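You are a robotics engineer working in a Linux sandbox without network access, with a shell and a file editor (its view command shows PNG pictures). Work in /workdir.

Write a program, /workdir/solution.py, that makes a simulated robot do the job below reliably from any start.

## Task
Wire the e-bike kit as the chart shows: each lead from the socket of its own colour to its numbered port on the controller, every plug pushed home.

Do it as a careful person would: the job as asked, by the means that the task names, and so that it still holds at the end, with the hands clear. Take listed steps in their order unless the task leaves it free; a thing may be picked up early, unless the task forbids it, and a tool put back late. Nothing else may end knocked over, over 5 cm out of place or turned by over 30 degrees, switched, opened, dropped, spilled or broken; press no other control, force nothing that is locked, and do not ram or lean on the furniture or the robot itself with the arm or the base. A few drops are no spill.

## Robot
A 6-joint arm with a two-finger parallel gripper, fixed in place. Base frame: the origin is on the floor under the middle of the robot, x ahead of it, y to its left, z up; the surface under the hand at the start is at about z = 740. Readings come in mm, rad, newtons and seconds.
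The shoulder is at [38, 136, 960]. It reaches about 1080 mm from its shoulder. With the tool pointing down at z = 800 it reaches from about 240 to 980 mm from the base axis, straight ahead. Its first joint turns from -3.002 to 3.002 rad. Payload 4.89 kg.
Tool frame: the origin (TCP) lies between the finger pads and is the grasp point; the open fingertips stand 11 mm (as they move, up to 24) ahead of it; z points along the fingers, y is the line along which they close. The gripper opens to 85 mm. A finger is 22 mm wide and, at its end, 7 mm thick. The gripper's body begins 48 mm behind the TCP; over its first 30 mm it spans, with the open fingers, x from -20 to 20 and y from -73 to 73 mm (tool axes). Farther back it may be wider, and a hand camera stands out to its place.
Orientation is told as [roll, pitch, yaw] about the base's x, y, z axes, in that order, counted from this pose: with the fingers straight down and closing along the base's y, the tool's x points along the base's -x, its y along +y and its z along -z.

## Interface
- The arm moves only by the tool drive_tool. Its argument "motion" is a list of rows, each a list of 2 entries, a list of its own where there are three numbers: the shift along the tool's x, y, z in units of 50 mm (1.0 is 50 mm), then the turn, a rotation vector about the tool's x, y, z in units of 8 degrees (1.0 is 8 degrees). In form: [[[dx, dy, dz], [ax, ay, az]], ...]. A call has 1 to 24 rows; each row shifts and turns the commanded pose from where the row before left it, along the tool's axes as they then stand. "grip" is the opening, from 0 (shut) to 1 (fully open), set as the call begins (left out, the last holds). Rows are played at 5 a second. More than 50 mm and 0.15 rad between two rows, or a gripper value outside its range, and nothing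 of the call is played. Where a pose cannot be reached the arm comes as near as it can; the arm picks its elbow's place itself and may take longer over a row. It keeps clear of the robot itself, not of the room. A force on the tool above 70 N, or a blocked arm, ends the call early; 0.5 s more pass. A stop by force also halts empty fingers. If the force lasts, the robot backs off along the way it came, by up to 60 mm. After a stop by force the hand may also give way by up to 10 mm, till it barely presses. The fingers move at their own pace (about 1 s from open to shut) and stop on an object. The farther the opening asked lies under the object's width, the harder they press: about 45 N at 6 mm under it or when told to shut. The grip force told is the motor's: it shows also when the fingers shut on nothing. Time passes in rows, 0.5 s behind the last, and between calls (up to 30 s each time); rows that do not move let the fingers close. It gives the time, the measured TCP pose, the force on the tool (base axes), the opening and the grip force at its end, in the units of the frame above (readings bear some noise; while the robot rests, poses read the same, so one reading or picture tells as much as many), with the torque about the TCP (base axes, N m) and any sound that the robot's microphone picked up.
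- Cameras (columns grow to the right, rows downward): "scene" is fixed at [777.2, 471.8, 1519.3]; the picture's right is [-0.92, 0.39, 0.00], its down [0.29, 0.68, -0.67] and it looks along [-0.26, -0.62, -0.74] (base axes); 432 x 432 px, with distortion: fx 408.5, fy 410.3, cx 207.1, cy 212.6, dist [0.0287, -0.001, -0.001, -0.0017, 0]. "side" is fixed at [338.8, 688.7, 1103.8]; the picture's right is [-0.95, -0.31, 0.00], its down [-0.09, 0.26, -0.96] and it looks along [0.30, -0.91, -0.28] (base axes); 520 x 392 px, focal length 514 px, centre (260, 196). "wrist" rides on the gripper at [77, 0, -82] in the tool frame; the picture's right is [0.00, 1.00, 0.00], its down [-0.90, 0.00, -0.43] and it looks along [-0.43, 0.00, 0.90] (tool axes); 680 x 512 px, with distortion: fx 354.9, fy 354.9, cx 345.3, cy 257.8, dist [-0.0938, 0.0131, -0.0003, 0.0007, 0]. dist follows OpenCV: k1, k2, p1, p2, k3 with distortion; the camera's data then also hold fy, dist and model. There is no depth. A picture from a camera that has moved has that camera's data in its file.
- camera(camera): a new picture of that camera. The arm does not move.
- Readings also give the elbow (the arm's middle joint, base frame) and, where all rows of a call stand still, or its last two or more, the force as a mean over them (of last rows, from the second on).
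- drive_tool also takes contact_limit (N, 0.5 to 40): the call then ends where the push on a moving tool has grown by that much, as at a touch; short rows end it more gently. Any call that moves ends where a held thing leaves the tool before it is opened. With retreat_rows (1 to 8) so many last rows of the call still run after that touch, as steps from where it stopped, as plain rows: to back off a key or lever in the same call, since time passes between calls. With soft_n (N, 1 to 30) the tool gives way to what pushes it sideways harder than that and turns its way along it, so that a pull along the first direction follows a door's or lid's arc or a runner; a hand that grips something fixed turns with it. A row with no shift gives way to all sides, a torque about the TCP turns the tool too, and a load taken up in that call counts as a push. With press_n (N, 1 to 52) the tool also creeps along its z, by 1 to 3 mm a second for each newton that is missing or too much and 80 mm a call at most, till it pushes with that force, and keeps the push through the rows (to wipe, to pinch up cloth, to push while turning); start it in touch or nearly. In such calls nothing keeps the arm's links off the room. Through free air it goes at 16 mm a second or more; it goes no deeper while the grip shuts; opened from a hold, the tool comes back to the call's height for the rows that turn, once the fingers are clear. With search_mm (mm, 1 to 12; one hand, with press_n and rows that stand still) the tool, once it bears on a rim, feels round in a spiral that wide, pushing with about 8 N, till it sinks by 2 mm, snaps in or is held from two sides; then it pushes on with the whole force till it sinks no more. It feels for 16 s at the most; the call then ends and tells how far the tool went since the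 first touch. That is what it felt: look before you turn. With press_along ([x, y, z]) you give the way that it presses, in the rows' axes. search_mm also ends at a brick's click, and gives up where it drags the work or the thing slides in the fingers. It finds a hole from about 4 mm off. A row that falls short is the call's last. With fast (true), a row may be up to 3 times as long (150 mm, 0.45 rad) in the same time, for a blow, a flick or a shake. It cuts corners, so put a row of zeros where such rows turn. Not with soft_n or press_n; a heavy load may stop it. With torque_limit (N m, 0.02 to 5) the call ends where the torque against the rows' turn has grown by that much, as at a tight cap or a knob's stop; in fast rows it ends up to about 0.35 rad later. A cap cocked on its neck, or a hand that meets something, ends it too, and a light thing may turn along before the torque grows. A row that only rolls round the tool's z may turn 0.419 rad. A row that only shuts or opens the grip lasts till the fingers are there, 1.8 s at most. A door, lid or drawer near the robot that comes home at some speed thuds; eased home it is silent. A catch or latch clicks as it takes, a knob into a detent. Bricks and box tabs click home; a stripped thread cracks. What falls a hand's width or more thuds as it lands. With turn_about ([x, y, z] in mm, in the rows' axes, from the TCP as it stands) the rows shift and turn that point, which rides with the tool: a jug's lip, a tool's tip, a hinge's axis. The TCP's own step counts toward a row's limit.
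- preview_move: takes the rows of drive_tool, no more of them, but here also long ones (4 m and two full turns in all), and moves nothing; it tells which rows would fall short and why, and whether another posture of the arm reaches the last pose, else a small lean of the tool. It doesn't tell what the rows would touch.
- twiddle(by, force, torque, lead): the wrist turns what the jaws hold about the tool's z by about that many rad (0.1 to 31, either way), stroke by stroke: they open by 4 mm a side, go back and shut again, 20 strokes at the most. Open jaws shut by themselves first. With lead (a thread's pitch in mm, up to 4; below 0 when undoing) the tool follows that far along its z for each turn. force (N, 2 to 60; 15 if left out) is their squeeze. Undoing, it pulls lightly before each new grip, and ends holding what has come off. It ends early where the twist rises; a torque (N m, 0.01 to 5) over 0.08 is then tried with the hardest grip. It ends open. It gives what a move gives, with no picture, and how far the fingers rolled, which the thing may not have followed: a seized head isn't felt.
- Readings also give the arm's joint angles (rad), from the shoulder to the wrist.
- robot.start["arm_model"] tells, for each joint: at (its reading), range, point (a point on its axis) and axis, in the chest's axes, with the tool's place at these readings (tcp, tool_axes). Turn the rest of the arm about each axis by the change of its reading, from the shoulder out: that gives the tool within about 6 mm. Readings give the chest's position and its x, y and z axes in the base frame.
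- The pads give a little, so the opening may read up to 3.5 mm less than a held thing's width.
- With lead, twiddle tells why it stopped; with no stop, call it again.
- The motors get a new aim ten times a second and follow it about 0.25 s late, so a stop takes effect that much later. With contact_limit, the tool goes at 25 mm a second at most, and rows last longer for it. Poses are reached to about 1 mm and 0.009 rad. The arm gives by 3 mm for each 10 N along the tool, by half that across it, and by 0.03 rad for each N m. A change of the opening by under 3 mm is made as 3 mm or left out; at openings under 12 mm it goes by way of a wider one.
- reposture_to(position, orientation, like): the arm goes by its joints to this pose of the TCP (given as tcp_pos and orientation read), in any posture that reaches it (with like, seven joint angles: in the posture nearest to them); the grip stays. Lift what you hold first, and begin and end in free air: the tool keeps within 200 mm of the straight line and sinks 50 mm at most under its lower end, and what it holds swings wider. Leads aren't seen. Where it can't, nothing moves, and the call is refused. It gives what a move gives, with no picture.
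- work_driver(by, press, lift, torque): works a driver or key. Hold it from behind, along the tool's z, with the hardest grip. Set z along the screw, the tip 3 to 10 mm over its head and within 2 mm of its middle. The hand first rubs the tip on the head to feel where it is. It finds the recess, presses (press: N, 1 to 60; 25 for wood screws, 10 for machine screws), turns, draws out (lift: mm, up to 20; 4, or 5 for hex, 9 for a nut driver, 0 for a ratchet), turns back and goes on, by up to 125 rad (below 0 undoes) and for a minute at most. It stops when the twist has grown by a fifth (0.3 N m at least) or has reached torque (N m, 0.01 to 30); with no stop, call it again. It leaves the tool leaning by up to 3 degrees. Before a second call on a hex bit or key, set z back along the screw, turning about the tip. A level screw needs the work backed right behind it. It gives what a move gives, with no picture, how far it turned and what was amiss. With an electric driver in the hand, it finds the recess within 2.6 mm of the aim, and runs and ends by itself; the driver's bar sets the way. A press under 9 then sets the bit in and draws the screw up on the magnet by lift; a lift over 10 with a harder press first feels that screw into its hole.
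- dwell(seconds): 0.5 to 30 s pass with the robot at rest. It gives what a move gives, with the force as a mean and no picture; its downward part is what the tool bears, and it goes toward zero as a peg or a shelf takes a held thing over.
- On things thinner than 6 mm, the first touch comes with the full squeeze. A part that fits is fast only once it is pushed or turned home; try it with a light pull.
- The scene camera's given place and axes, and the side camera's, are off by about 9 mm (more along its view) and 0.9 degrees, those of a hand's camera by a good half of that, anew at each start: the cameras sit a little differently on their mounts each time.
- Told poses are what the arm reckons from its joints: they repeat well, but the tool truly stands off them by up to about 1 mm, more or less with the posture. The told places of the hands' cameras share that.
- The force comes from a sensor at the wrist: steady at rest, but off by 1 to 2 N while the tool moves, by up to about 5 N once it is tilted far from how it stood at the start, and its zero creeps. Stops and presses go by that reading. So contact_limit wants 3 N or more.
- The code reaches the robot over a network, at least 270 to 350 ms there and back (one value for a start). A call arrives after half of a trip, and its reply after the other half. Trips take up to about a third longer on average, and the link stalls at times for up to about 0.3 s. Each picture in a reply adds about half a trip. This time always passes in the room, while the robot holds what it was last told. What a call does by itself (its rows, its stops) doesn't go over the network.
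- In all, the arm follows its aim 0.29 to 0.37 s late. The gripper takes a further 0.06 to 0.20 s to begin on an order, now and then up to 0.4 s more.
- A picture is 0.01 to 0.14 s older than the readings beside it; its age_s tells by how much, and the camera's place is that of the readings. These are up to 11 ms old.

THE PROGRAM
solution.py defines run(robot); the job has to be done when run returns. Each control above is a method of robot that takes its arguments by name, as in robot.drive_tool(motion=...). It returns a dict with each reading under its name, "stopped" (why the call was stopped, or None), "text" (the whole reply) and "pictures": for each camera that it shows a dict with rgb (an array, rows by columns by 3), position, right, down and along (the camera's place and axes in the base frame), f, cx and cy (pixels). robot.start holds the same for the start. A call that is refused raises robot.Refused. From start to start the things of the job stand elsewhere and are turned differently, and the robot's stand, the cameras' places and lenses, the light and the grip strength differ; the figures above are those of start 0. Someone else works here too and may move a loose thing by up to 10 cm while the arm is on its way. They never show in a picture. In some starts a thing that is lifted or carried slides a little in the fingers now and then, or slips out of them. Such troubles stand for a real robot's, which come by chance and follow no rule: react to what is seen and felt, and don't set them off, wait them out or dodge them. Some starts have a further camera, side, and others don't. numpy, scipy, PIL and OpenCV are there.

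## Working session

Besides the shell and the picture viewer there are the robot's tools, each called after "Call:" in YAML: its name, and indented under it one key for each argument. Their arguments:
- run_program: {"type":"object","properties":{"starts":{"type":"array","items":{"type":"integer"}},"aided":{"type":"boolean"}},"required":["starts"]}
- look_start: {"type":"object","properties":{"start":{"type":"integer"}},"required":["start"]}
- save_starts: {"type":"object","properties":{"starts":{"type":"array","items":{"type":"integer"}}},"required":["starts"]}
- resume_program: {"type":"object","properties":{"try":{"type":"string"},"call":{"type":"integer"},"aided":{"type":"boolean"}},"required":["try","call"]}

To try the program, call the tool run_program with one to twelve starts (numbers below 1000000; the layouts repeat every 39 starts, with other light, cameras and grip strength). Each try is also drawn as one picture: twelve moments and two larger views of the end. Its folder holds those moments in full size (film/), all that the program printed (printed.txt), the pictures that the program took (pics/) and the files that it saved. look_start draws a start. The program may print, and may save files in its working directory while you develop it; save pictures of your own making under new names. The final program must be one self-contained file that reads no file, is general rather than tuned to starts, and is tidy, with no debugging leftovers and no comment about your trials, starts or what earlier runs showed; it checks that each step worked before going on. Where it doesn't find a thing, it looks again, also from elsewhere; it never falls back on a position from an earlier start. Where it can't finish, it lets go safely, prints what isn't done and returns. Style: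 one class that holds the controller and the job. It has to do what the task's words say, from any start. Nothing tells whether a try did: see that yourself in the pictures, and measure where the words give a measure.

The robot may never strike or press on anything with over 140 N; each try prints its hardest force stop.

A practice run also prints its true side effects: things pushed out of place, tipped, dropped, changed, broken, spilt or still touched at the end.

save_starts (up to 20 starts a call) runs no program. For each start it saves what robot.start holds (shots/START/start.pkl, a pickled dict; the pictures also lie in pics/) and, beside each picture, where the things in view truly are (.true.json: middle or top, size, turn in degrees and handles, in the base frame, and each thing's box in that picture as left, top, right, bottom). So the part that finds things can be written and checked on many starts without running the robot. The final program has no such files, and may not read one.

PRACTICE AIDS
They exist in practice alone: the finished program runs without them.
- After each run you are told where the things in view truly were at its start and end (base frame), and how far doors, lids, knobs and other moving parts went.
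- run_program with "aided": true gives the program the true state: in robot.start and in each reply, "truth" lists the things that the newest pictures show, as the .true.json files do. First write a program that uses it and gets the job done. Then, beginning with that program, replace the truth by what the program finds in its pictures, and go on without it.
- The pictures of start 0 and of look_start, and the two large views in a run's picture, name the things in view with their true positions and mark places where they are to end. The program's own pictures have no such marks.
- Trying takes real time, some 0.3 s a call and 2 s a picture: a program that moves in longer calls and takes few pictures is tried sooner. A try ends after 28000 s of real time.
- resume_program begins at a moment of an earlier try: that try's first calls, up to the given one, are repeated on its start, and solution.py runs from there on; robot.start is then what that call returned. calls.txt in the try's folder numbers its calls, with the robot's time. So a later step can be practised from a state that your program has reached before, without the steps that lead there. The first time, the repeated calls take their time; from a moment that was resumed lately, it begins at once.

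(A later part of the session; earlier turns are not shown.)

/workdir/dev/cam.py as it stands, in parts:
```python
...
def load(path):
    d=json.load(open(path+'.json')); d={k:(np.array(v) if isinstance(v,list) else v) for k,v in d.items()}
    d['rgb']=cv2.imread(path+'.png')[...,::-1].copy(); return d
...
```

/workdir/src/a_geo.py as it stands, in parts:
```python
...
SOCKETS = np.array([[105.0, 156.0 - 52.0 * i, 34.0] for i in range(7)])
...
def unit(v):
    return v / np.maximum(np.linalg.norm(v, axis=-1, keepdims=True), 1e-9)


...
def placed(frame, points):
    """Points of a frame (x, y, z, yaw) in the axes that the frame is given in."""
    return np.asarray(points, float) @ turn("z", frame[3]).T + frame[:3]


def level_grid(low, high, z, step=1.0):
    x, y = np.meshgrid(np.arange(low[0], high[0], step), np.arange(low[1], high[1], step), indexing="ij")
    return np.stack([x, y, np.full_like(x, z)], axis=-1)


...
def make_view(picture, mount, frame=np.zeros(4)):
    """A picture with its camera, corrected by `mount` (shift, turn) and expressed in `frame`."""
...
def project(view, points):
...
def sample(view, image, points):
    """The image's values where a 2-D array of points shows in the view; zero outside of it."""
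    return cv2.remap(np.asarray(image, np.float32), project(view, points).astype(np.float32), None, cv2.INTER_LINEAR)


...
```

Call:
run_program:
  starts: [0,7,9,13,20,22,35,38]
  aided: true

```text
start 0: the program ran to its end; ended at 53 s after 29 calls; force stops 0; side effects: none; picture: runs/008_start0/film.png
truly, at the start (base frame, mm): red lead middle [392.0, -414.0, 743.0]; red plug middle [387.0, -317.0, 746.0], turned -8.0 degrees; red plug middle [426.0, -323.0, 746.0], turned -8.0 degrees; green lead middle [617.0, 155.0, 743.0]; green plug middle [589.0, 62.0, 746.0], turned -4.0 degrees; green plug middle [629.0, 59.0, 746.0], turned -4.0 degrees; purple lead middle [681.0, -532.0, 743.0]; purple plug middle [669.0, -436.0, 746.0], turned -4.0 degrees; purple plug middle [708.0, -439.0, 746.0], turned -4.0 degrees; blue lead middle [425.0, 48.0, 743.0]; blue plug middle [408.0, -47.0, 746.0], turned 2.0 degrees; blue plug middle [448.0, -46.0, 746.0], turned 2.0 degrees; white lead middle [771.0, 188.0, 743.0]; white plug middle [749.0, 93.0, 746.0], turned -1.0 degrees; white plug middle [789.0, 92.0, 746.0], turned -1.0 degrees; yellow lead middle [671.0, 217.0, 743.0]
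truly, at the end (base frame, mm): red lead middle [392.0, -414.0, 743.0]; red plug middle [387.0, -317.0, 746.0], turned -8.0 degrees; red plug middle [426.0, -323.0, 746.0], turned -8.0 degrees; green lead middle [617.0, 155.0, 743.0]; green plug middle [589.0, 62.0, 746.0], turned -4.0 degrees; green plug middle [629.0, 59.0, 746.0], turned -4.0 degrees; purple lead middle [681.0, -532.0, 743.0]; purple plug middle [669.0, -436.0, 746.0], turned -4.0 degrees; purple plug middle [708.0, -439.0, 746.0], turned -4.0 degrees; blue lead middle [425.0, 48.0, 743.0]; blue plug middle [408.0, -47.0, 746.0], turned 2.0 degrees; blue plug middle [448.0, -46.0, 746.0], turned 2.0 degrees; white lead middle [771.0, 188.0, 743.0]; white plug middle [749.0, 93.0, 746.0], turned -1.0 degrees; white plug middle [789.0, 92.0, 746.0], turned -1.0 degrees; yellow lead middle [671.0, 217.0, 743.0]
[14, 14, 13, 13, 13] [-2.153  3.155  4.439  0.004  0.001 -0.001] [ 537.459 -181.282  741.027    0.207] 0.229551115626309
short [ 621.116 -614.579 1041.511] [ 637.8 -556.6 1037.7]

start 7: the program ran to its end; ended at 55 s after 29 calls; force stops 0; side effects: none; picture: runs/008_start7/film.png
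truly, at the start (base frame, mm): red lead middle [544.0, -376.0, 743.0]; red plug middle [482.0, -301.0, 746.0], turned 28.0 degrees; red plug middle [517.0, -282.0, 746.0], turned 28.0 degrees; green lead middle [645.0, 263.0, 743.0]; green plug middle [638.0, 166.0, 746.0], turned 8.0 degrees; green plug middle [677.0, 172.0, 746.0], turned 9.0 degrees; purple lead middle [761.0, -420.0, 743.0]; purple plug middle [768.0, -324.0, 746.0], turned -15.0 degrees; purple plug middle [807.0, -335.0, 746.0], turned -15.0 degrees; blue lead middle [438.0, 262.0, 743.0]; blue plug middle [447.0, 165.0, 746.0], turned 18.0 degrees; blue plug middle [485.0, 178.0, 746.0], turned 18.0 degrees; white lead middle [827.0, 279.0, 743.0]; white plug middle [866.0, 186.0, 746.0], turned 38.0 degrees; white plug middle [892.0, 213.0, 746.0], turned 28.0 degrees; yellow lead middle [809.0, 276.0, 746.0]
truly, at the end (base frame, mm): red lead middle [544.0, -376.0, 743.0]; red plug middle [482.0, -301.0, 746.0], turned 28.0 degrees; red plug middle [517.0, -282.0, 746.0], turned 28.0 degrees; green lead middle [645.0, 263.0, 743.0]; green plug middle [638.0, 166.0, 746.0], turned 8.0 degrees; green plug middle [677.0, 172.0, 746.0], turned 9.0 degrees; purple lead middle [761.0, -420.0, 743.0]; purple plug middle [768.0, -324.0, 746.0], turned -15.0 degrees; purple plug middle [807.0, -335.0, 746.0], turned -15.0 degrees; blue lead middle [438.0, 262.0, 743.0]; blue plug middle [447.0, 165.0, 746.0], turned 18.0 degrees; blue plug middle [485.0, 178.0, 746.0], turned 18.0 degrees; white lead middle [827.0, 279.0, 743.0]; white plug middle [866.0, 186.0, 746.0], turned 38.0 degrees; white plug middle [892.0, 213.0, 746.0], turned 28.0 degrees; yellow lead middle [809.0, 276.0, 746.0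]
[14, 14, 13, 13, 13] [ 3.011  3.579 -3.674 -0.002 -0.003 -0.003] [587.151 -80.257 740.632   0.115] 0.11180792996449498

start 9: the program ran to its end; ended at 52 s after 29 calls; force stops 0; side effects: none; picture: runs/008_start9/film.png
truly, at the start (base frame, mm): red lead middle [582.0, -538.0, 743.0]; red plug middle [523.0, -460.0, 746.0], turned 26.0 degrees; red plug middle [559.0, -443.0, 746.0], turned 27.0 degrees; green lead middle [667.0, 196.0, 743.0]; green plug middle [636.0, 104.0, 746.0], turned -6.0 degrees; green plug middle [676.0, 100.0, 746.0], turned -6.0 degrees; purple lead middle [713.0, -535.0, 743.0]; purple plug middle [727.0, -437.0, 746.0], turned -16.0 degrees; purple plug middle [756.0, -452.0, 746.0], turned -13.0 degrees; blue lead middle [568.0, 184.0, 743.0]; blue plug middle [547.0, 89.0, 746.0], turned 1.0 degrees; blue plug middle [587.0, 89.0, 746.0], turned 1.0 degrees; white lead middle [849.0, 149.0, 743.0]; white plug middle [791.0, 72.0, 746.0], turned -25.0 degrees; white plug middle [827.0, 55.0, 746.0], turned -25.0 degrees; yellow lead middle [733.0, 185.0, 743.0]
truly, at the end (base frame, mm): red lead middle [582.0, -538.0, 743.0]; red plug middle [523.0, -460.0, 746.0], turned 26.0 degrees; red plug middle [559.0, -443.0, 746.0], turned 27.0 degrees; green lead middle [667.0, 196.0, 743.0]; green plug middle [636.0, 104.0, 746.0], turned -6.0 degrees; green plug middle [676.0, 100.0, 746.0], turned -6.0 degrees; purple lead middle [713.0, -535.0, 743.0]; purple plug middle [727.0, -437.0, 746.0], turned -16.0 degrees; purple plug middle [756.0, -452.0, 746.0], turned -13.0 degrees; blue lead middle [568.0, 184.0, 743.0]; blue plug middle [547.0, 89.0, 746.0], turned 1.0 degrees; blue plug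 middle [587.0, 89.0, 746.0], turned 1.0 degrees; white lead middle [849.0, 149.0, 743.0]; white plug middle [791.0, 72.0, 746.0], turned -25.0 degrees; white plug middle [827.0, 55.0, 746.0], turned -25.0 degrees; yellow lead middle [733.0, 185.0, 743.0]
[14, 14, 13, 14, 13] [-2.845 -0.605 -1.82   0.006  0.007 -0.012] [ 587.581 -179.929  740.369    0.389] 0.14465882580911787
short [ 672.508 -612.996 1040.854] [ 707.5 -494.  1033.5]

start 13: the program ran to its end; ended at 49 s after 29 calls; force stops 0; side effects: none; picture: runs/008_start13/film.png
truly, at the start (base frame, mm): red lead middle [704.0, -464.0, 743.0]; red plug middle [650.0, -383.0, 746.0], turned 22.0 degrees; red plug middle [687.0, -368.0, 746.0], turned 22.0 degrees; green lead middle [802.0, 201.0, 743.0]; green plug middle [781.0, 106.0, 746.0], turned -1.0 degrees; green plug middle [820.0, 105.0, 746.0], turned 0.0 degrees; purple lead middle [827.0, -559.0, 743.0]; purple plug middle [809.0, -464.0, 746.0], turned 5.0 degrees; purple plug middle [849.0, -465.0, 746.0], turned 3.0 degrees; blue lead middle [592.0, 118.0, 743.0]; blue plug middle [576.0, 22.0, 746.0], turned 3.0 degrees; blue plug middle [616.0, 24.0, 746.0], turned 3.0 degrees; white lead middle [988.0, 236.0, 743.0]; white plug middle [948.0, 147.0, 746.0], turned -12.0 degrees; white plug middle [987.0, 138.0, 746.0], turned -12.0 degrees; yellow lead middle [881.0, 227.0, 743.0]
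truly, at the end (base frame, mm): red lead middle [704.0, -464.0, 743.0]; green lead middle [802.0, 201.0, 743.0]; green plug middle [781.0, 106.0, 746.0], turned -1.0 degrees; green plug middle [820.0, 105.0, 746.0], turned 0.0 degrees; purple lead middle [827.0, -559.0, 743.0]; purple plug middle [809.0, -464.0, 746.0], turned 5.0 degrees; purple plug middle [849.0, -465.0, 746.0], turned 3.0 degrees; blue lead middle [592.0, 118.0, 743.0]; blue plug middle [576.0, 22.0, 746.0], turned 3.0 degrees; blue plug middle [616.0, 24.0, 746.0], turned 3.0 degrees; white lead middle [988.0, 236.0, 743.0]; white plug middle [948.0, 147.0, 746.0], turned -12.0 degrees; white plug middle [987.0, 138.0, 746.0], turned -12.0 degrees; yellow lead middle [881.0, 227.0, 743.0]; yellow plug middle [852.0, 134.0, 746.0], turned -5.0 degrees; yellow plug middle [892.0, 131.0, 746.0], turned -5.0 degrees
[9, 14, 12, 12, 12] [-1.66  -0.32   2.039  0.001  0.005 -0.001] [ 735.775 -130.233  739.955    0.302] 0.11242605587576525
short [ 955.448 -127.238 1013.734] [ 925.  -130.3  999. ]
short [ 820.092 -563.411 1040.44 ] [ 909.5 -184.2 1003.6]
short [ 849.324 -459.86   900.573] [ 904.7 -199.3  996.8]
short [ 955.448 -130.911 1013.734] [ 977.3 -180.7 1069.5]
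short [963.008 170.974 905.922] [892.9 204.8 978.4]

start 20: the program ran to its end; ended at 50 s after 29 calls; force stops 0; side effects: none; picture: runs/008_start20/film.png
truly, at the start (base frame, mm): red lead middle [624.0, -623.0, 743.0]; red plug middle [588.0, -532.0, 746.0], turned 10.0 degrees; red plug middle [628.0, -526.0, 746.0], turned 10.0 degrees; green lead middle [670.0, 156.0, 743.0]; green plug middle [682.0, 59.0, 746.0], turned 19.0 degrees; green plug middle [719.0, 72.0, 746.0], turned 19.0 degrees; purple lead middle [739.0, -582.0, 744.0]; purple plug middle [776.0, -493.0, 746.0], turned 148.0 degrees; purple plug middle [808.0, -514.0, 746.0], turned 129.0 degrees; blue lead middle [451.0, 111.0, 743.0]; blue plug middle [468.0, 15.0, 746.0], turned 23.0 degrees; blue plug middle [505.0, 30.0, 746.0], turned 23.0 degrees; white lead middle [849.0, 121.0, 743.0]; white plug middle [854.0, 21.0, 746.0], turned 33.0 degrees; white plug middle [888.0, 42.0, 746.0], turned 31.0 degrees; yellow lead middle [800.0, 170.0, 743.0]
truly, at the end (base frame, mm): red lead middle [624.0, -623.0, 743.0]; red plug middle [588.0, -532.0, 746.0], turned 10.0 degrees; red plug middle [628.0, -526.0, 746.0], turned 10.0 degrees; green lead middle [670.0, 156.0, 743.0]; green plug middle [682.0, 59.0, 746.0], turned 19.0 degrees; green plug middle [719.0, 72.0, 746.0], turned 19.0 degrees; purple lead middle [739.0, -582.0, 744.0]; purple plug middle [776.0, -493.0, 746.0], turned 148.0 degrees; purple plug middle [808.0, -514.0, 746.0], turned 129.0 degrees; blue lead middle [451.0, 111.0, 743.0]; blue plug middle [468.0, 15.0, 746.0], turned 23.0 degrees; blue plug middle [505.0, 30.0, 746.0], turned 23.0 degrees; white lead middle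 [849.0, 121.0, 743.0]; white plug middle [854.0, 21.0, 746.0], turned 33.0 degrees; white plug middle [888.0, 42.0, 746.0], turned 31.0 degrees; yellow lead middle [800.0, 170.0, 743.0]
[7, 12, 7, 7, 11] [ 2.358  1.148  2.427 -0.001  0.006 -0.006] [ 636.981 -230.286  740.856   -0.104] 0.12226759046540842
short [ 718.466 -663.965 1041.34 ] [ 804.7 -388.3 1024.6]
short [ 748.194 -560.413  901.473] [ 800.7 -395.6 1018.2]

start 22: the program ran to its end; ended at 54 s after 29 calls; force stops 0; side effects: none; picture: runs/008_start22/film.png
truly, at the start (base frame, mm): red lead middle [451.0, -525.0, 743.0]; red plug middle [466.0, -428.0, 746.0], turned -21.0 degrees; red plug middle [504.0, -443.0, 746.0], turned -21.0 degrees; green lead middle [653.0, 147.0, 743.0]; green plug middle [631.0, 52.0, 746.0], turned -1.0 degrees; green plug middle [671.0, 51.0, 746.0], turned -1.0 degrees; purple lead middle [792.0, -537.0, 743.0]; purple plug middle [790.0, -440.0, 746.0], turned -10.0 degrees; purple plug middle [829.0, -447.0, 746.0], turned -10.0 degrees; blue lead middle [521.0, 150.0, 743.0]; blue plug middle [548.0, 56.0, 746.0], turned 29.0 degrees; blue plug middle [583.0, 75.0, 746.0], turned 29.0 degrees; white lead middle [898.0, 163.0, 743.0]; white plug middle [823.0, 100.0, 746.0], turned -37.0 degrees; white plug middle [855.0, 76.0, 746.0], turned -37.0 degrees; yellow lead middle [730.0, 227.0, 743.0]
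truly, at the end (base frame, mm): red lead middle [451.0, -525.0, 743.0]; red plug middle [466.0, -428.0, 746.0], turned -21.0 degrees; red plug middle [504.0, -443.0, 746.0], turned -21.0 degrees; green lead middle [653.0, 147.0, 743.0]; green plug middle [631.0, 52.0, 746.0], turned -1.0 degrees; green plug middle [671.0, 51.0, 746.0], turned -1.0 degrees; purple lead middle [792.0, -537.0, 743.0]; purple plug middle [790.0, -440.0, 746.0], turned -10.0 degrees; purple plug middle [829.0, -447.0, 746.0], turned -10.0 degrees; blue lead middle [521.0, 150.0, 743.0]; blue plug middle [548.0, 56.0, 746.0], turned 29.0 degrees; blue plug middle [583.0, 75.0, 746.0], turned 29.0 degrees; white lead middle [898.0, 163.0, 743.0]; white plug middle [823.0, 100.0, 746.0], turned -37.0 degrees; white plug middle [855.0, 76.0, 746.0], turned -37.0 degrees; yellow lead middle [730.0, 227.0, 743.0]
[14, 14, 13, 13, 13] [-1.908  5.118  4.895  0.002  0.001  0.003] [ 586.386 -179.992  741.277    0.093] 0.12206129401985047
short [ 669.244 -613.431 1041.761] [ 704.9 -496.3 1034.3]

start 35: the program ran to its end; ended at 53 s after 29 calls; force stops 0; side effects: none; picture: runs/008_start35/film.png
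truly, at the start (base frame, mm): red lead middle [499.0, -562.0, 743.0]; red plug middle [476.0, -467.0, 746.0], turned 2.0 degrees; red plug middle [516.0, -466.0, 746.0], turned 2.0 degrees; green lead middle [649.0, 183.0, 743.0]; green plug middle [638.0, 86.0, 746.0], turned 6.0 degrees; green plug middle [678.0, 90.0, 746.0], turned 6.0 degrees; purple lead middle [777.0, -560.0, 743.0]; purple plug middle [713.0, -487.0, 746.0], turned 30.0 degrees; purple plug middle [748.0, -468.0, 746.0], turned 30.0 degrees; blue lead middle [524.0, 66.0, 743.0]; blue plug middle [451.0, 2.0, 746.0], turned -37.0 degrees; blue plug middle [482.0, -22.0, 746.0], turned -37.0 degrees; white lead middle [825.0, 236.0, 743.0]; white plug middle [788.0, 147.0, 746.0], turned -10.0 degrees; white plug middle [827.0, 139.0, 746.0], turned -10.0 degrees; yellow lead middle [758.0, 162.0, 743.0]
truly, at the end (base frame, mm): red lead middle [499.0, -562.0, 743.0]; red plug middle [476.0, -467.0, 746.0], turned 2.0 degrees; red plug middle [516.0, -466.0, 746.0], turned 2.0 degrees; green lead middle [649.0, 183.0, 743.0]; green plug middle [638.0, 86.0, 746.0], turned 6.0 degrees; green plug middle [678.0, 90.0, 746.0], turned 6.0 degrees; purple plug middle [713.0, -487.0, 746.0], turned 30.0 degrees; purple plug middle [748.0, -468.0, 746.0], turned 30.0 degrees; blue lead middle [524.0, 66.0, 743.0]; blue plug middle [451.0, 2.0, 746.0], turned -37.0 degrees; blue plug middle [482.0, -22.0, 746.0], turned -37.0 degrees; white lead middle [825.0, 236.0, 743.0]; white plug middle [788.0, 147.0, 746.0], turned -10.0 degrees; white plug middle [827.0, 139.0, 746.0], turned -10.0 degrees; yellow lead middle [758.0, 162.0, 743.0]; yellow plug middle [723.0, 71.0, 746.0], turned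 -8.0 degrees
[11, 12, 13, 13, 13] [-2.679  0.874 -7.146 -0.003  0.005 -0.013] [ 587.291 -179.3    740.288    0.438] 0.1657302582712395
short [ 672.558 -612.305 1040.772] [ 707.9 -494.1 1032.6]
short [ 690.966  186.618 1040.772] [ 687.1  187.5 1041.6]

start 38: the program ran to its end; ended at 52 s after 29 calls; force stops 0; side effects: none; picture: runs/008_start38/film.png
truly, at the start (base frame, mm): red lead middle [477.0, -357.0, 743.0]; red plug middle [509.0, -265.0, 746.0], turned -31.0 degrees; red plug middle [543.0, -285.0, 746.0], turned -31.0 degrees; green lead middle [666.0, 344.0, 743.0]; green plug middle [636.0, 252.0, 746.0], turned -6.0 degrees; green plug middle [675.0, 247.0, 746.0], turned 40.0 degrees; purple lead middle [831.0, -368.0, 743.0]; purple plug middle [772.0, -291.0, 746.0], turned 26.0 degrees; purple plug middle [808.0, -274.0, 746.0], turned 26.0 degrees; blue lead middle [474.0, 203.0, 743.0]; blue plug middle [437.0, 114.0, 746.0], turned -10.0 degrees; blue plug middle [476.0, 106.0, 746.0], turned -10.0 degrees; white lead middle [822.0, 389.0, 743.0]; white plug middle [811.0, 294.0, 746.0], turned 4.0 degrees; white plug middle [848.0, 293.0, 746.0], turned 8.0 degrees; yellow lead middle [700.0, 315.0, 746.0]
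truly, at the end (base frame, mm): red lead middle [477.0, -357.0, 743.0]; red plug middle [509.0, -265.0, 746.0], turned -31.0 degrees; red plug middle [543.0, -285.0, 746.0], turned -31.0 degrees; green lead middle [666.0, 344.0, 743.0]; green plug middle [636.0, 252.0, 746.0], turned -6.0 degrees; green plug middle [675.0, 247.0, 746.0], turned 40.0 degrees; purple lead middle [831.0, -368.0, 743.0]; blue lead middle [474.0, 203.0, 743.0]; blue plug middle [437.0, 114.0, 746.0], turned -10.0 degrees; blue plug middle [476.0, 106.0, 746.0], turned -10.0 degrees; white lead middle [822.0, 389.0, 743.0]; white plug middle [811.0, 294.0, 746.0], turned 4.0 degrees; white plug middle [848.0, 293.0, 746.0], turned 8.0 degrees; yellow lead middle [700.0, 315.0, 746.0]; yellow plug middle [729.0, 216.0, 746.0], turned -39.0 degrees; yellow plug middle [773.0, 255.0, 746.0], turned 33.0 degrees
[14, 10, 13, 13, 13] [ 0.881  0.318  6.574 -0.001  0.001  0.007] [587.538 -29.553 741.269  -0.146] 0.15194570586650252
```

```bash
cd /workdir; cat > dev/o.py <<'E'
import sys,pickle; sys.path.insert(0,'src')
from a_geo import *
mount,frame,P=pickle.load(open('runs/008_start38/log.pkl','rb'))
L=[P[i]['rgb'] for i in (0,6,7,9,10,11)]
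cv2.imwrite('dev/m.png',np.vstack([np.hstack(L[:3]),np.hstack(L[3:])])[...,::-1])
E
python3 dev/o.py
```

```text
(no output)
```

View /workdir/dev/m.png

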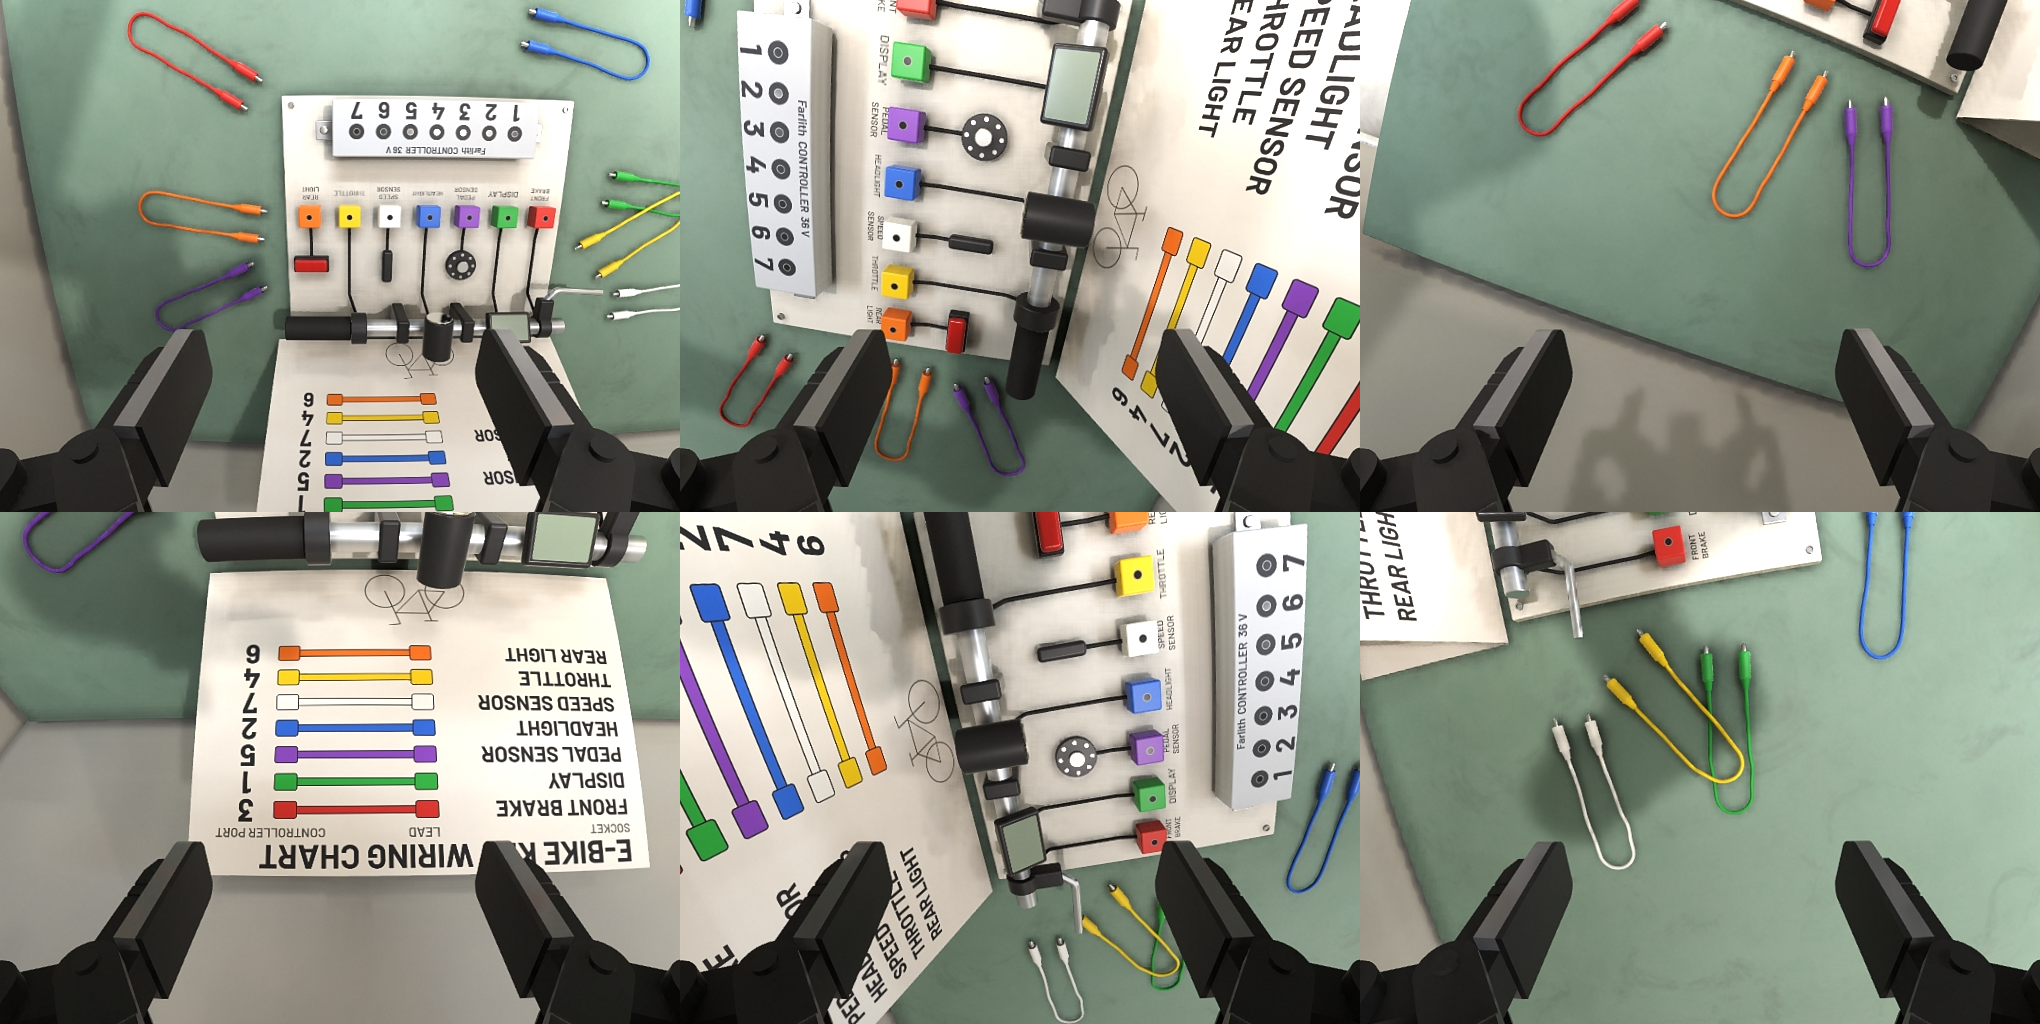

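```bash
cd /workdir; cat > dev/o.py <<'E'
import sys,pickle; sys.path.insert(0,'src')
from a_geo import *
np.set_printoptions(precision=0,suppress=True)
mount,frame,P=pickle.load(open('runs/008_start38/log.pkl','rb'))
V=[make_view(P[i],mount,frame) for i in (0,6,7,9,10,11)]
def tri(name,*uv,z=None):
    def f(p): return np.concatenate([project(V[u//680+3*(v//512)],p)-[u%680,v%512] for u,v in uv]+([[(p[2]-z)*10]] if z is not None else []))
    s=least_squares(f,[200.,0,30]); print(name,s.x,abs(s.fun).max().round(1)); return s.x
tri('grip end',(286,327),(1021,392),(1964,62),(199,540))
tri('bar left end',(566,326),(646,547),(1028,905),(1517,594))
tri('lever tip',(603,293),(1080,932),(1579,636))
tri('lever bend',(555,290),(1076,879),(1569,562))
tri('display c',(1074,85),(562,539),(1019,840))
tri('display corner',(1087,130),(531,566),(995,818))
tri('lamp back',(438,352),(1092,224),(440,577),(959,750))
tri('lamp front',(438,319),(1025,213),(1026,742))
tri('post',(401,322),(1048,259),(388,541),(980,691))
tri('rear light',(311,264),(958,332),(1883,15))
tri('pedal',(460,264),(984,137),(1076,756))
tri('chart bl',(279,339),(1056,377),(1957,117),(210,573))
tri('chart br',(606,578),(992,890),(1507,643))
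a=tri('orange L',(334,399),(1130,367),(289,653),(825,598));b=tri('orange R',(428,399),(1172,241),(420,652),(876,761))
c=tri('green R',(444,503),(1341,317),(426,781),(707,840)); tri('blue L',(333,458),(286,728),(710,602)); tri('6',(308,400),(1121,397),(254,653),(810,545))
tri('board',(282,96),z=12);tri('board',(574,101),(1822,561),(1276,834));tri('board far',(1512,620),z=12);tri('board far',(1957,95),z=12)
tri('ctl',(333,99),z=46);tri('ctl',(537,101),z=46);tri('ctl',(530,158),z=46)
tri('wall',(1364,234),z=0);tri('wall',(1700,372),z=0);tri('wall',(2036,312),z=0);tri('wall',(30,720),z=0);tri('wall',(1362,705),z=0)
up=unit(c-b);print(up*100)
o=np.array([b[0],0,b[2]])-up*b[2]/up[2];print(o)
L=[]
for s in (38,0,7,13,35,9):
    mount,frame,P=pickle.load(open(f'runs/008_start{s}/log.pkl','rb'))
    v=make_view(P[9],mount,frame); t,y=np.mgrid[380:-20:-1,230:-230:-1]
    L.append(sample(v,v.rgb,o*[1,0,1]+t[...,None]*up*[1,0,1]+y[...,None]*np.array([0,1,0])))
    pic=pickle.load(open(f'shots/{s}/start.pkl','rb'))['pictures']['scene']
    v=make_view(pic,np.zeros(6),frame); im=sample(v,v.rgb,level_grid([-800,-920],[800,920],0,4.))[::-1,::-1].copy()
    for x in (-400,550): cv2.line(im,(0,200-x//4),(460,200-x//4),(255,0,0))
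    for y in (-600,): cv2.line(im,(230-y//4,0),(230-y//4,400),(255,0,0))
    L.append(im)
cv2.imwrite('dev/m.png',np.vstack([np.hstack(L[i:i+4]) for i in (0,4,8)])[...,::-1])
E
python3 dev/o.py
```

```text
grip end [ 247. -188.   64.] 2.2
bar left end [245. 188.  68.] 2.9
lever tip [198. 235.  66.] 1.5
lever bend [195. 168.  61.] 1.6
display c [240. 103.  78.] 2.5
display corner [255.  74.  93.] 6.4
lamp back [272.   7.  88.] 2.5
lamp front [220.   7.  93.] 2.0
post [248. -35.  65.] 6.7
rear light [ 173. -155.   21.] 0.8
pedal [174.  53.  14.] 0.4
chart bl [ 296. -209.    4.] 0.9
chart br [295. 211.   6.] 1.2
orange L [ 343. -123.   85.] 1.0
orange R [342.   3.  87.] 0.8
green R [404.   3. 194.] 0.8
blue L [ 381. -124.  149.] 0.4
6 [ 342. -158.   87.] 1.7
board [ -46. -189.   12.] 0.0
board [-48. 191.  12.] 1.7
board far [281. 190.  12.] 0.0
board far [ 284. -192.   12.] 0.0
ctl [ -36. -123.   46.] 0.0
ctl [-38. 121.  46.] 0.0
ctl [ 29. 119.  46.] 0.0
wall [-312. -569.    0.] 0.0
wall [ 133. -589.    0.] 0.0
wall [ 511. -376.   -0.] 0.0
wall [ 497. -561.    0.] 0.0
wall [499. 237.   0.] 0.0
[50. -0. 86.]
[291.   0.   0.][ WARN:0@0.655] global loadsave.cpp:1063 imwrite_ Unsupported depth image for selected encoder is fallbacked to CV_8U.
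```

View /workdir/dev/m.png

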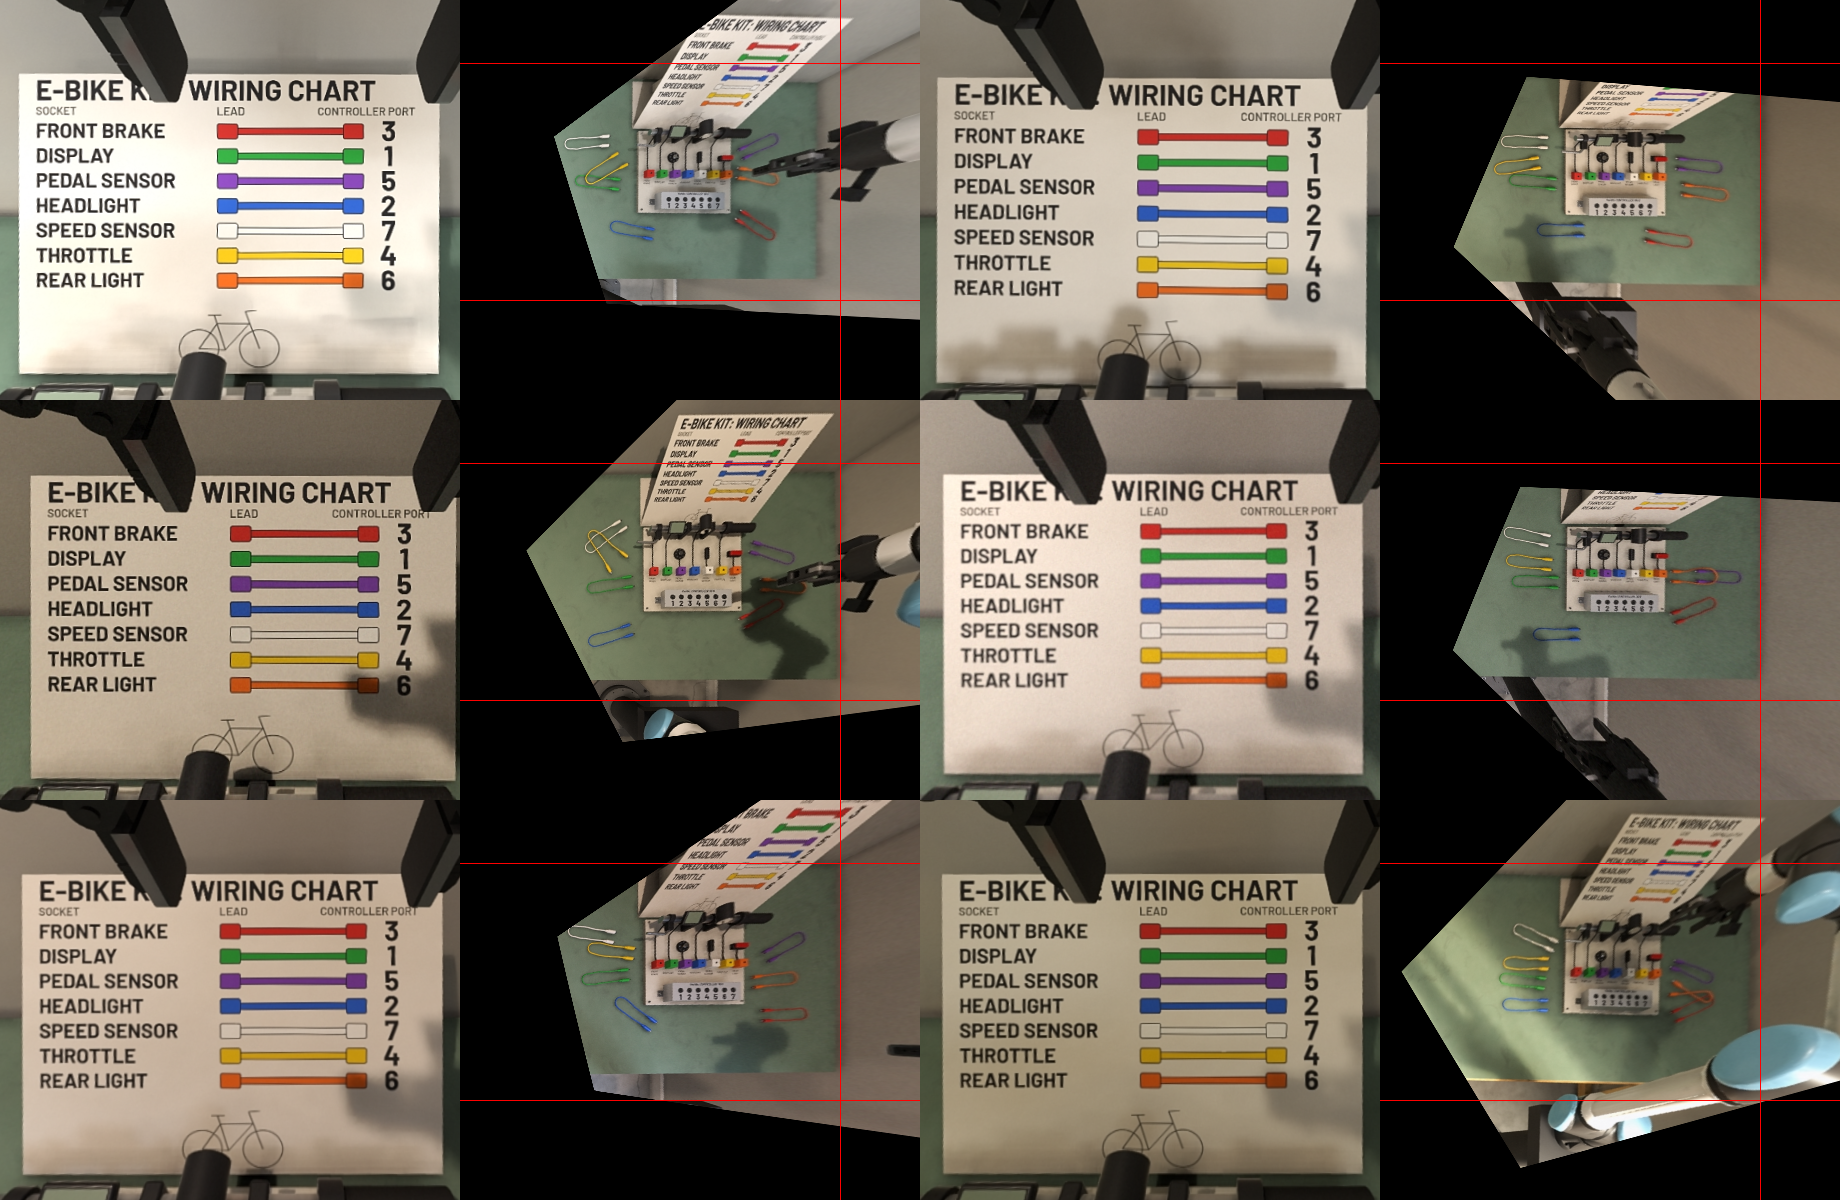

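```bash
cd /workdir; cat > dev/col.py <<'E'
import sys,pickle,json; sys.path.insert(0,'src')
from a_geo import *
np.set_printoptions(precision=2,suppress=True,linewidth=200)
N=['red','green','purple','blue','white','yellow','orange']
H=np.zeros((256,720)); 
for s in (0,7,9,13,20,22,35,38):
    mount,frame,P=pickle.load(open(f'runs/008_start{s}/log.pkl','rb'))
    T=[t for t in json.load(open(f'shots/{s}/pics/000_scene.true.json'))['things'] if 'plug' in t['name']]
    out={}
    for p in P:
        v=make_view(p,mount); hsv=cv2.cvtColor(cv2.GaussianBlur(v.rgb.astype(np.float32)/255,(0,0),1),cv2.COLOR_RGB2HSV)
        m=hsv[...,2]>.15; np.add.at(H,((hsv[...,1][m]*255).astype(int),(hsv[...,0][m]*2+60).astype(int)%720),1)
        pts=[(t['name'],t['centre']) for t in T]+[(n+' sock',placed(frame,q+[8,0,0])) for n,q in zip(N,SOCKETS)]+[('table',placed(frame,q)) for q in ([-70,0,0],[100,200,0],[100,-200,0])]+[('board',placed(frame,[0,170,12])),('ctl',placed(frame,[12,112,46]))]
        for n,c in pts:
            u,w=np.round(project(v,np.array(c))).astype(int)
            if 0<u<680 and 0<w<300: out.setdefault(n,[]).append(hsv[w,u])
    print(s,' '.join(f"{n.replace(' plug','')}:{np.median((np.array(x)[:,0]+30)%360-30):.0f}/{np.median(np.array(x)[:,1]):.2f}/{np.median(np.array(x)[:,2]):.2f}" for n,x in sorted(out.items()) if 'sock' not in n or n[0] in 'yo'))
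    v=make_view(P[0],mount,frame); g=level_grid([0,-700],[200,-450],0); im=sample(v,v.rgb,g); gr=np.median((im[...,1]-im[...,0])/(im[...,1]+5),axis=0); print('  wall',-700+np.argmax(gr>.04))
cv2.imwrite('dev/m.png',cv2.applyColorMap(np.uint8(np.clip(np.log1p(H)*24,0,255)),cv2.COLORMAP_JET))
E
python3 dev/col.py
```

```text
0 blue:222/0.71/0.54 board:39/0.13/0.85 ctl:32/0.04/0.75 green:123/0.62/0.56 orange sock:22/0.89/0.85 purple:275/0.56/0.61 red:3/0.77/0.65 table:101/0.16/0.43 white:42/0.08/0.94 yellow sock:47/0.90/0.87
  wall -477
7 blue:222/0.66/0.64 board:35/0.20/0.81 ctl:34/0.12/0.71 green:119/0.61/0.55 orange sock:21/0.94/0.81 purple:285/0.58/0.46 red:4/0.81/0.70 table:76/0.22/0.36 white:36/0.17/0.85 yellow sock:45/0.95/0.81
  wall -567
9 blue:220/0.68/0.68 board:39/0.20/0.84 ctl:38/0.11/0.70 green:118/0.66/0.53 orange sock:21/0.92/0.72 purple:282/0.53/0.39 red:5/0.80/0.54 table:84/0.22/0.36 white:38/0.20/0.75 yellow sock:45/0.93/0.75
  wall -492
13 blue:222/0.73/0.51 board:31/0.15/0.88 ctl:17/0.07/0.75 green:122/0.64/0.53 orange sock:21/0.91/0.85 purple:275/0.61/0.35 red:3/0.81/0.43 table:94/0.15/0.42 white:30/0.13/0.88 yellow sock:45/0.93/0.82
  wall -565
20 blue:221/0.66/0.67 board:40/0.16/0.86 ctl:41/0.07/0.75 green:121/0.60/0.60 orange sock:21/0.89/0.78 purple:279/0.52/0.54 red:4/0.84/0.52 table:93/0.19/0.40 white:41/0.13/0.87 yellow sock:46/0.90/0.81
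  wall -700
22 blue:222/0.63/0.77 board:40/0.17/1.00 ctl:22/0.17/0.94 green:116/0.63/0.65 orange sock:21/0.90/1.00 purple:292/0.54/0.52 red:4/0.84/0.66 table:57/0.23/0.49 white:31/0.23/0.98 yellow sock:45/0.84/1.00
  wall -700
35 blue:223/0.70/0.62 board:29/0.13/0.88 ctl:8/0.05/0.75 green:122/0.59/0.57 orange sock:20/0.88/0.80 purple:281/0.59/0.35 red:3/0.80/0.60 table:92/0.15/0.41 white:28/0.12/0.84 yellow sock:44/0.92/0.81
  wall -501
38 blue:222/0.68/0.84 board:58/0.02/1.00 ctl:56/0.00/0.95 green:125/0.58/0.80 orange sock:23/0.84/0.96 purple:272/0.57/0.63 red:2/0.71/0.96 table:130/0.14/0.57 white:41/0.07/1.00 yellow sock:48/0.87/0.98
  wall -569
```

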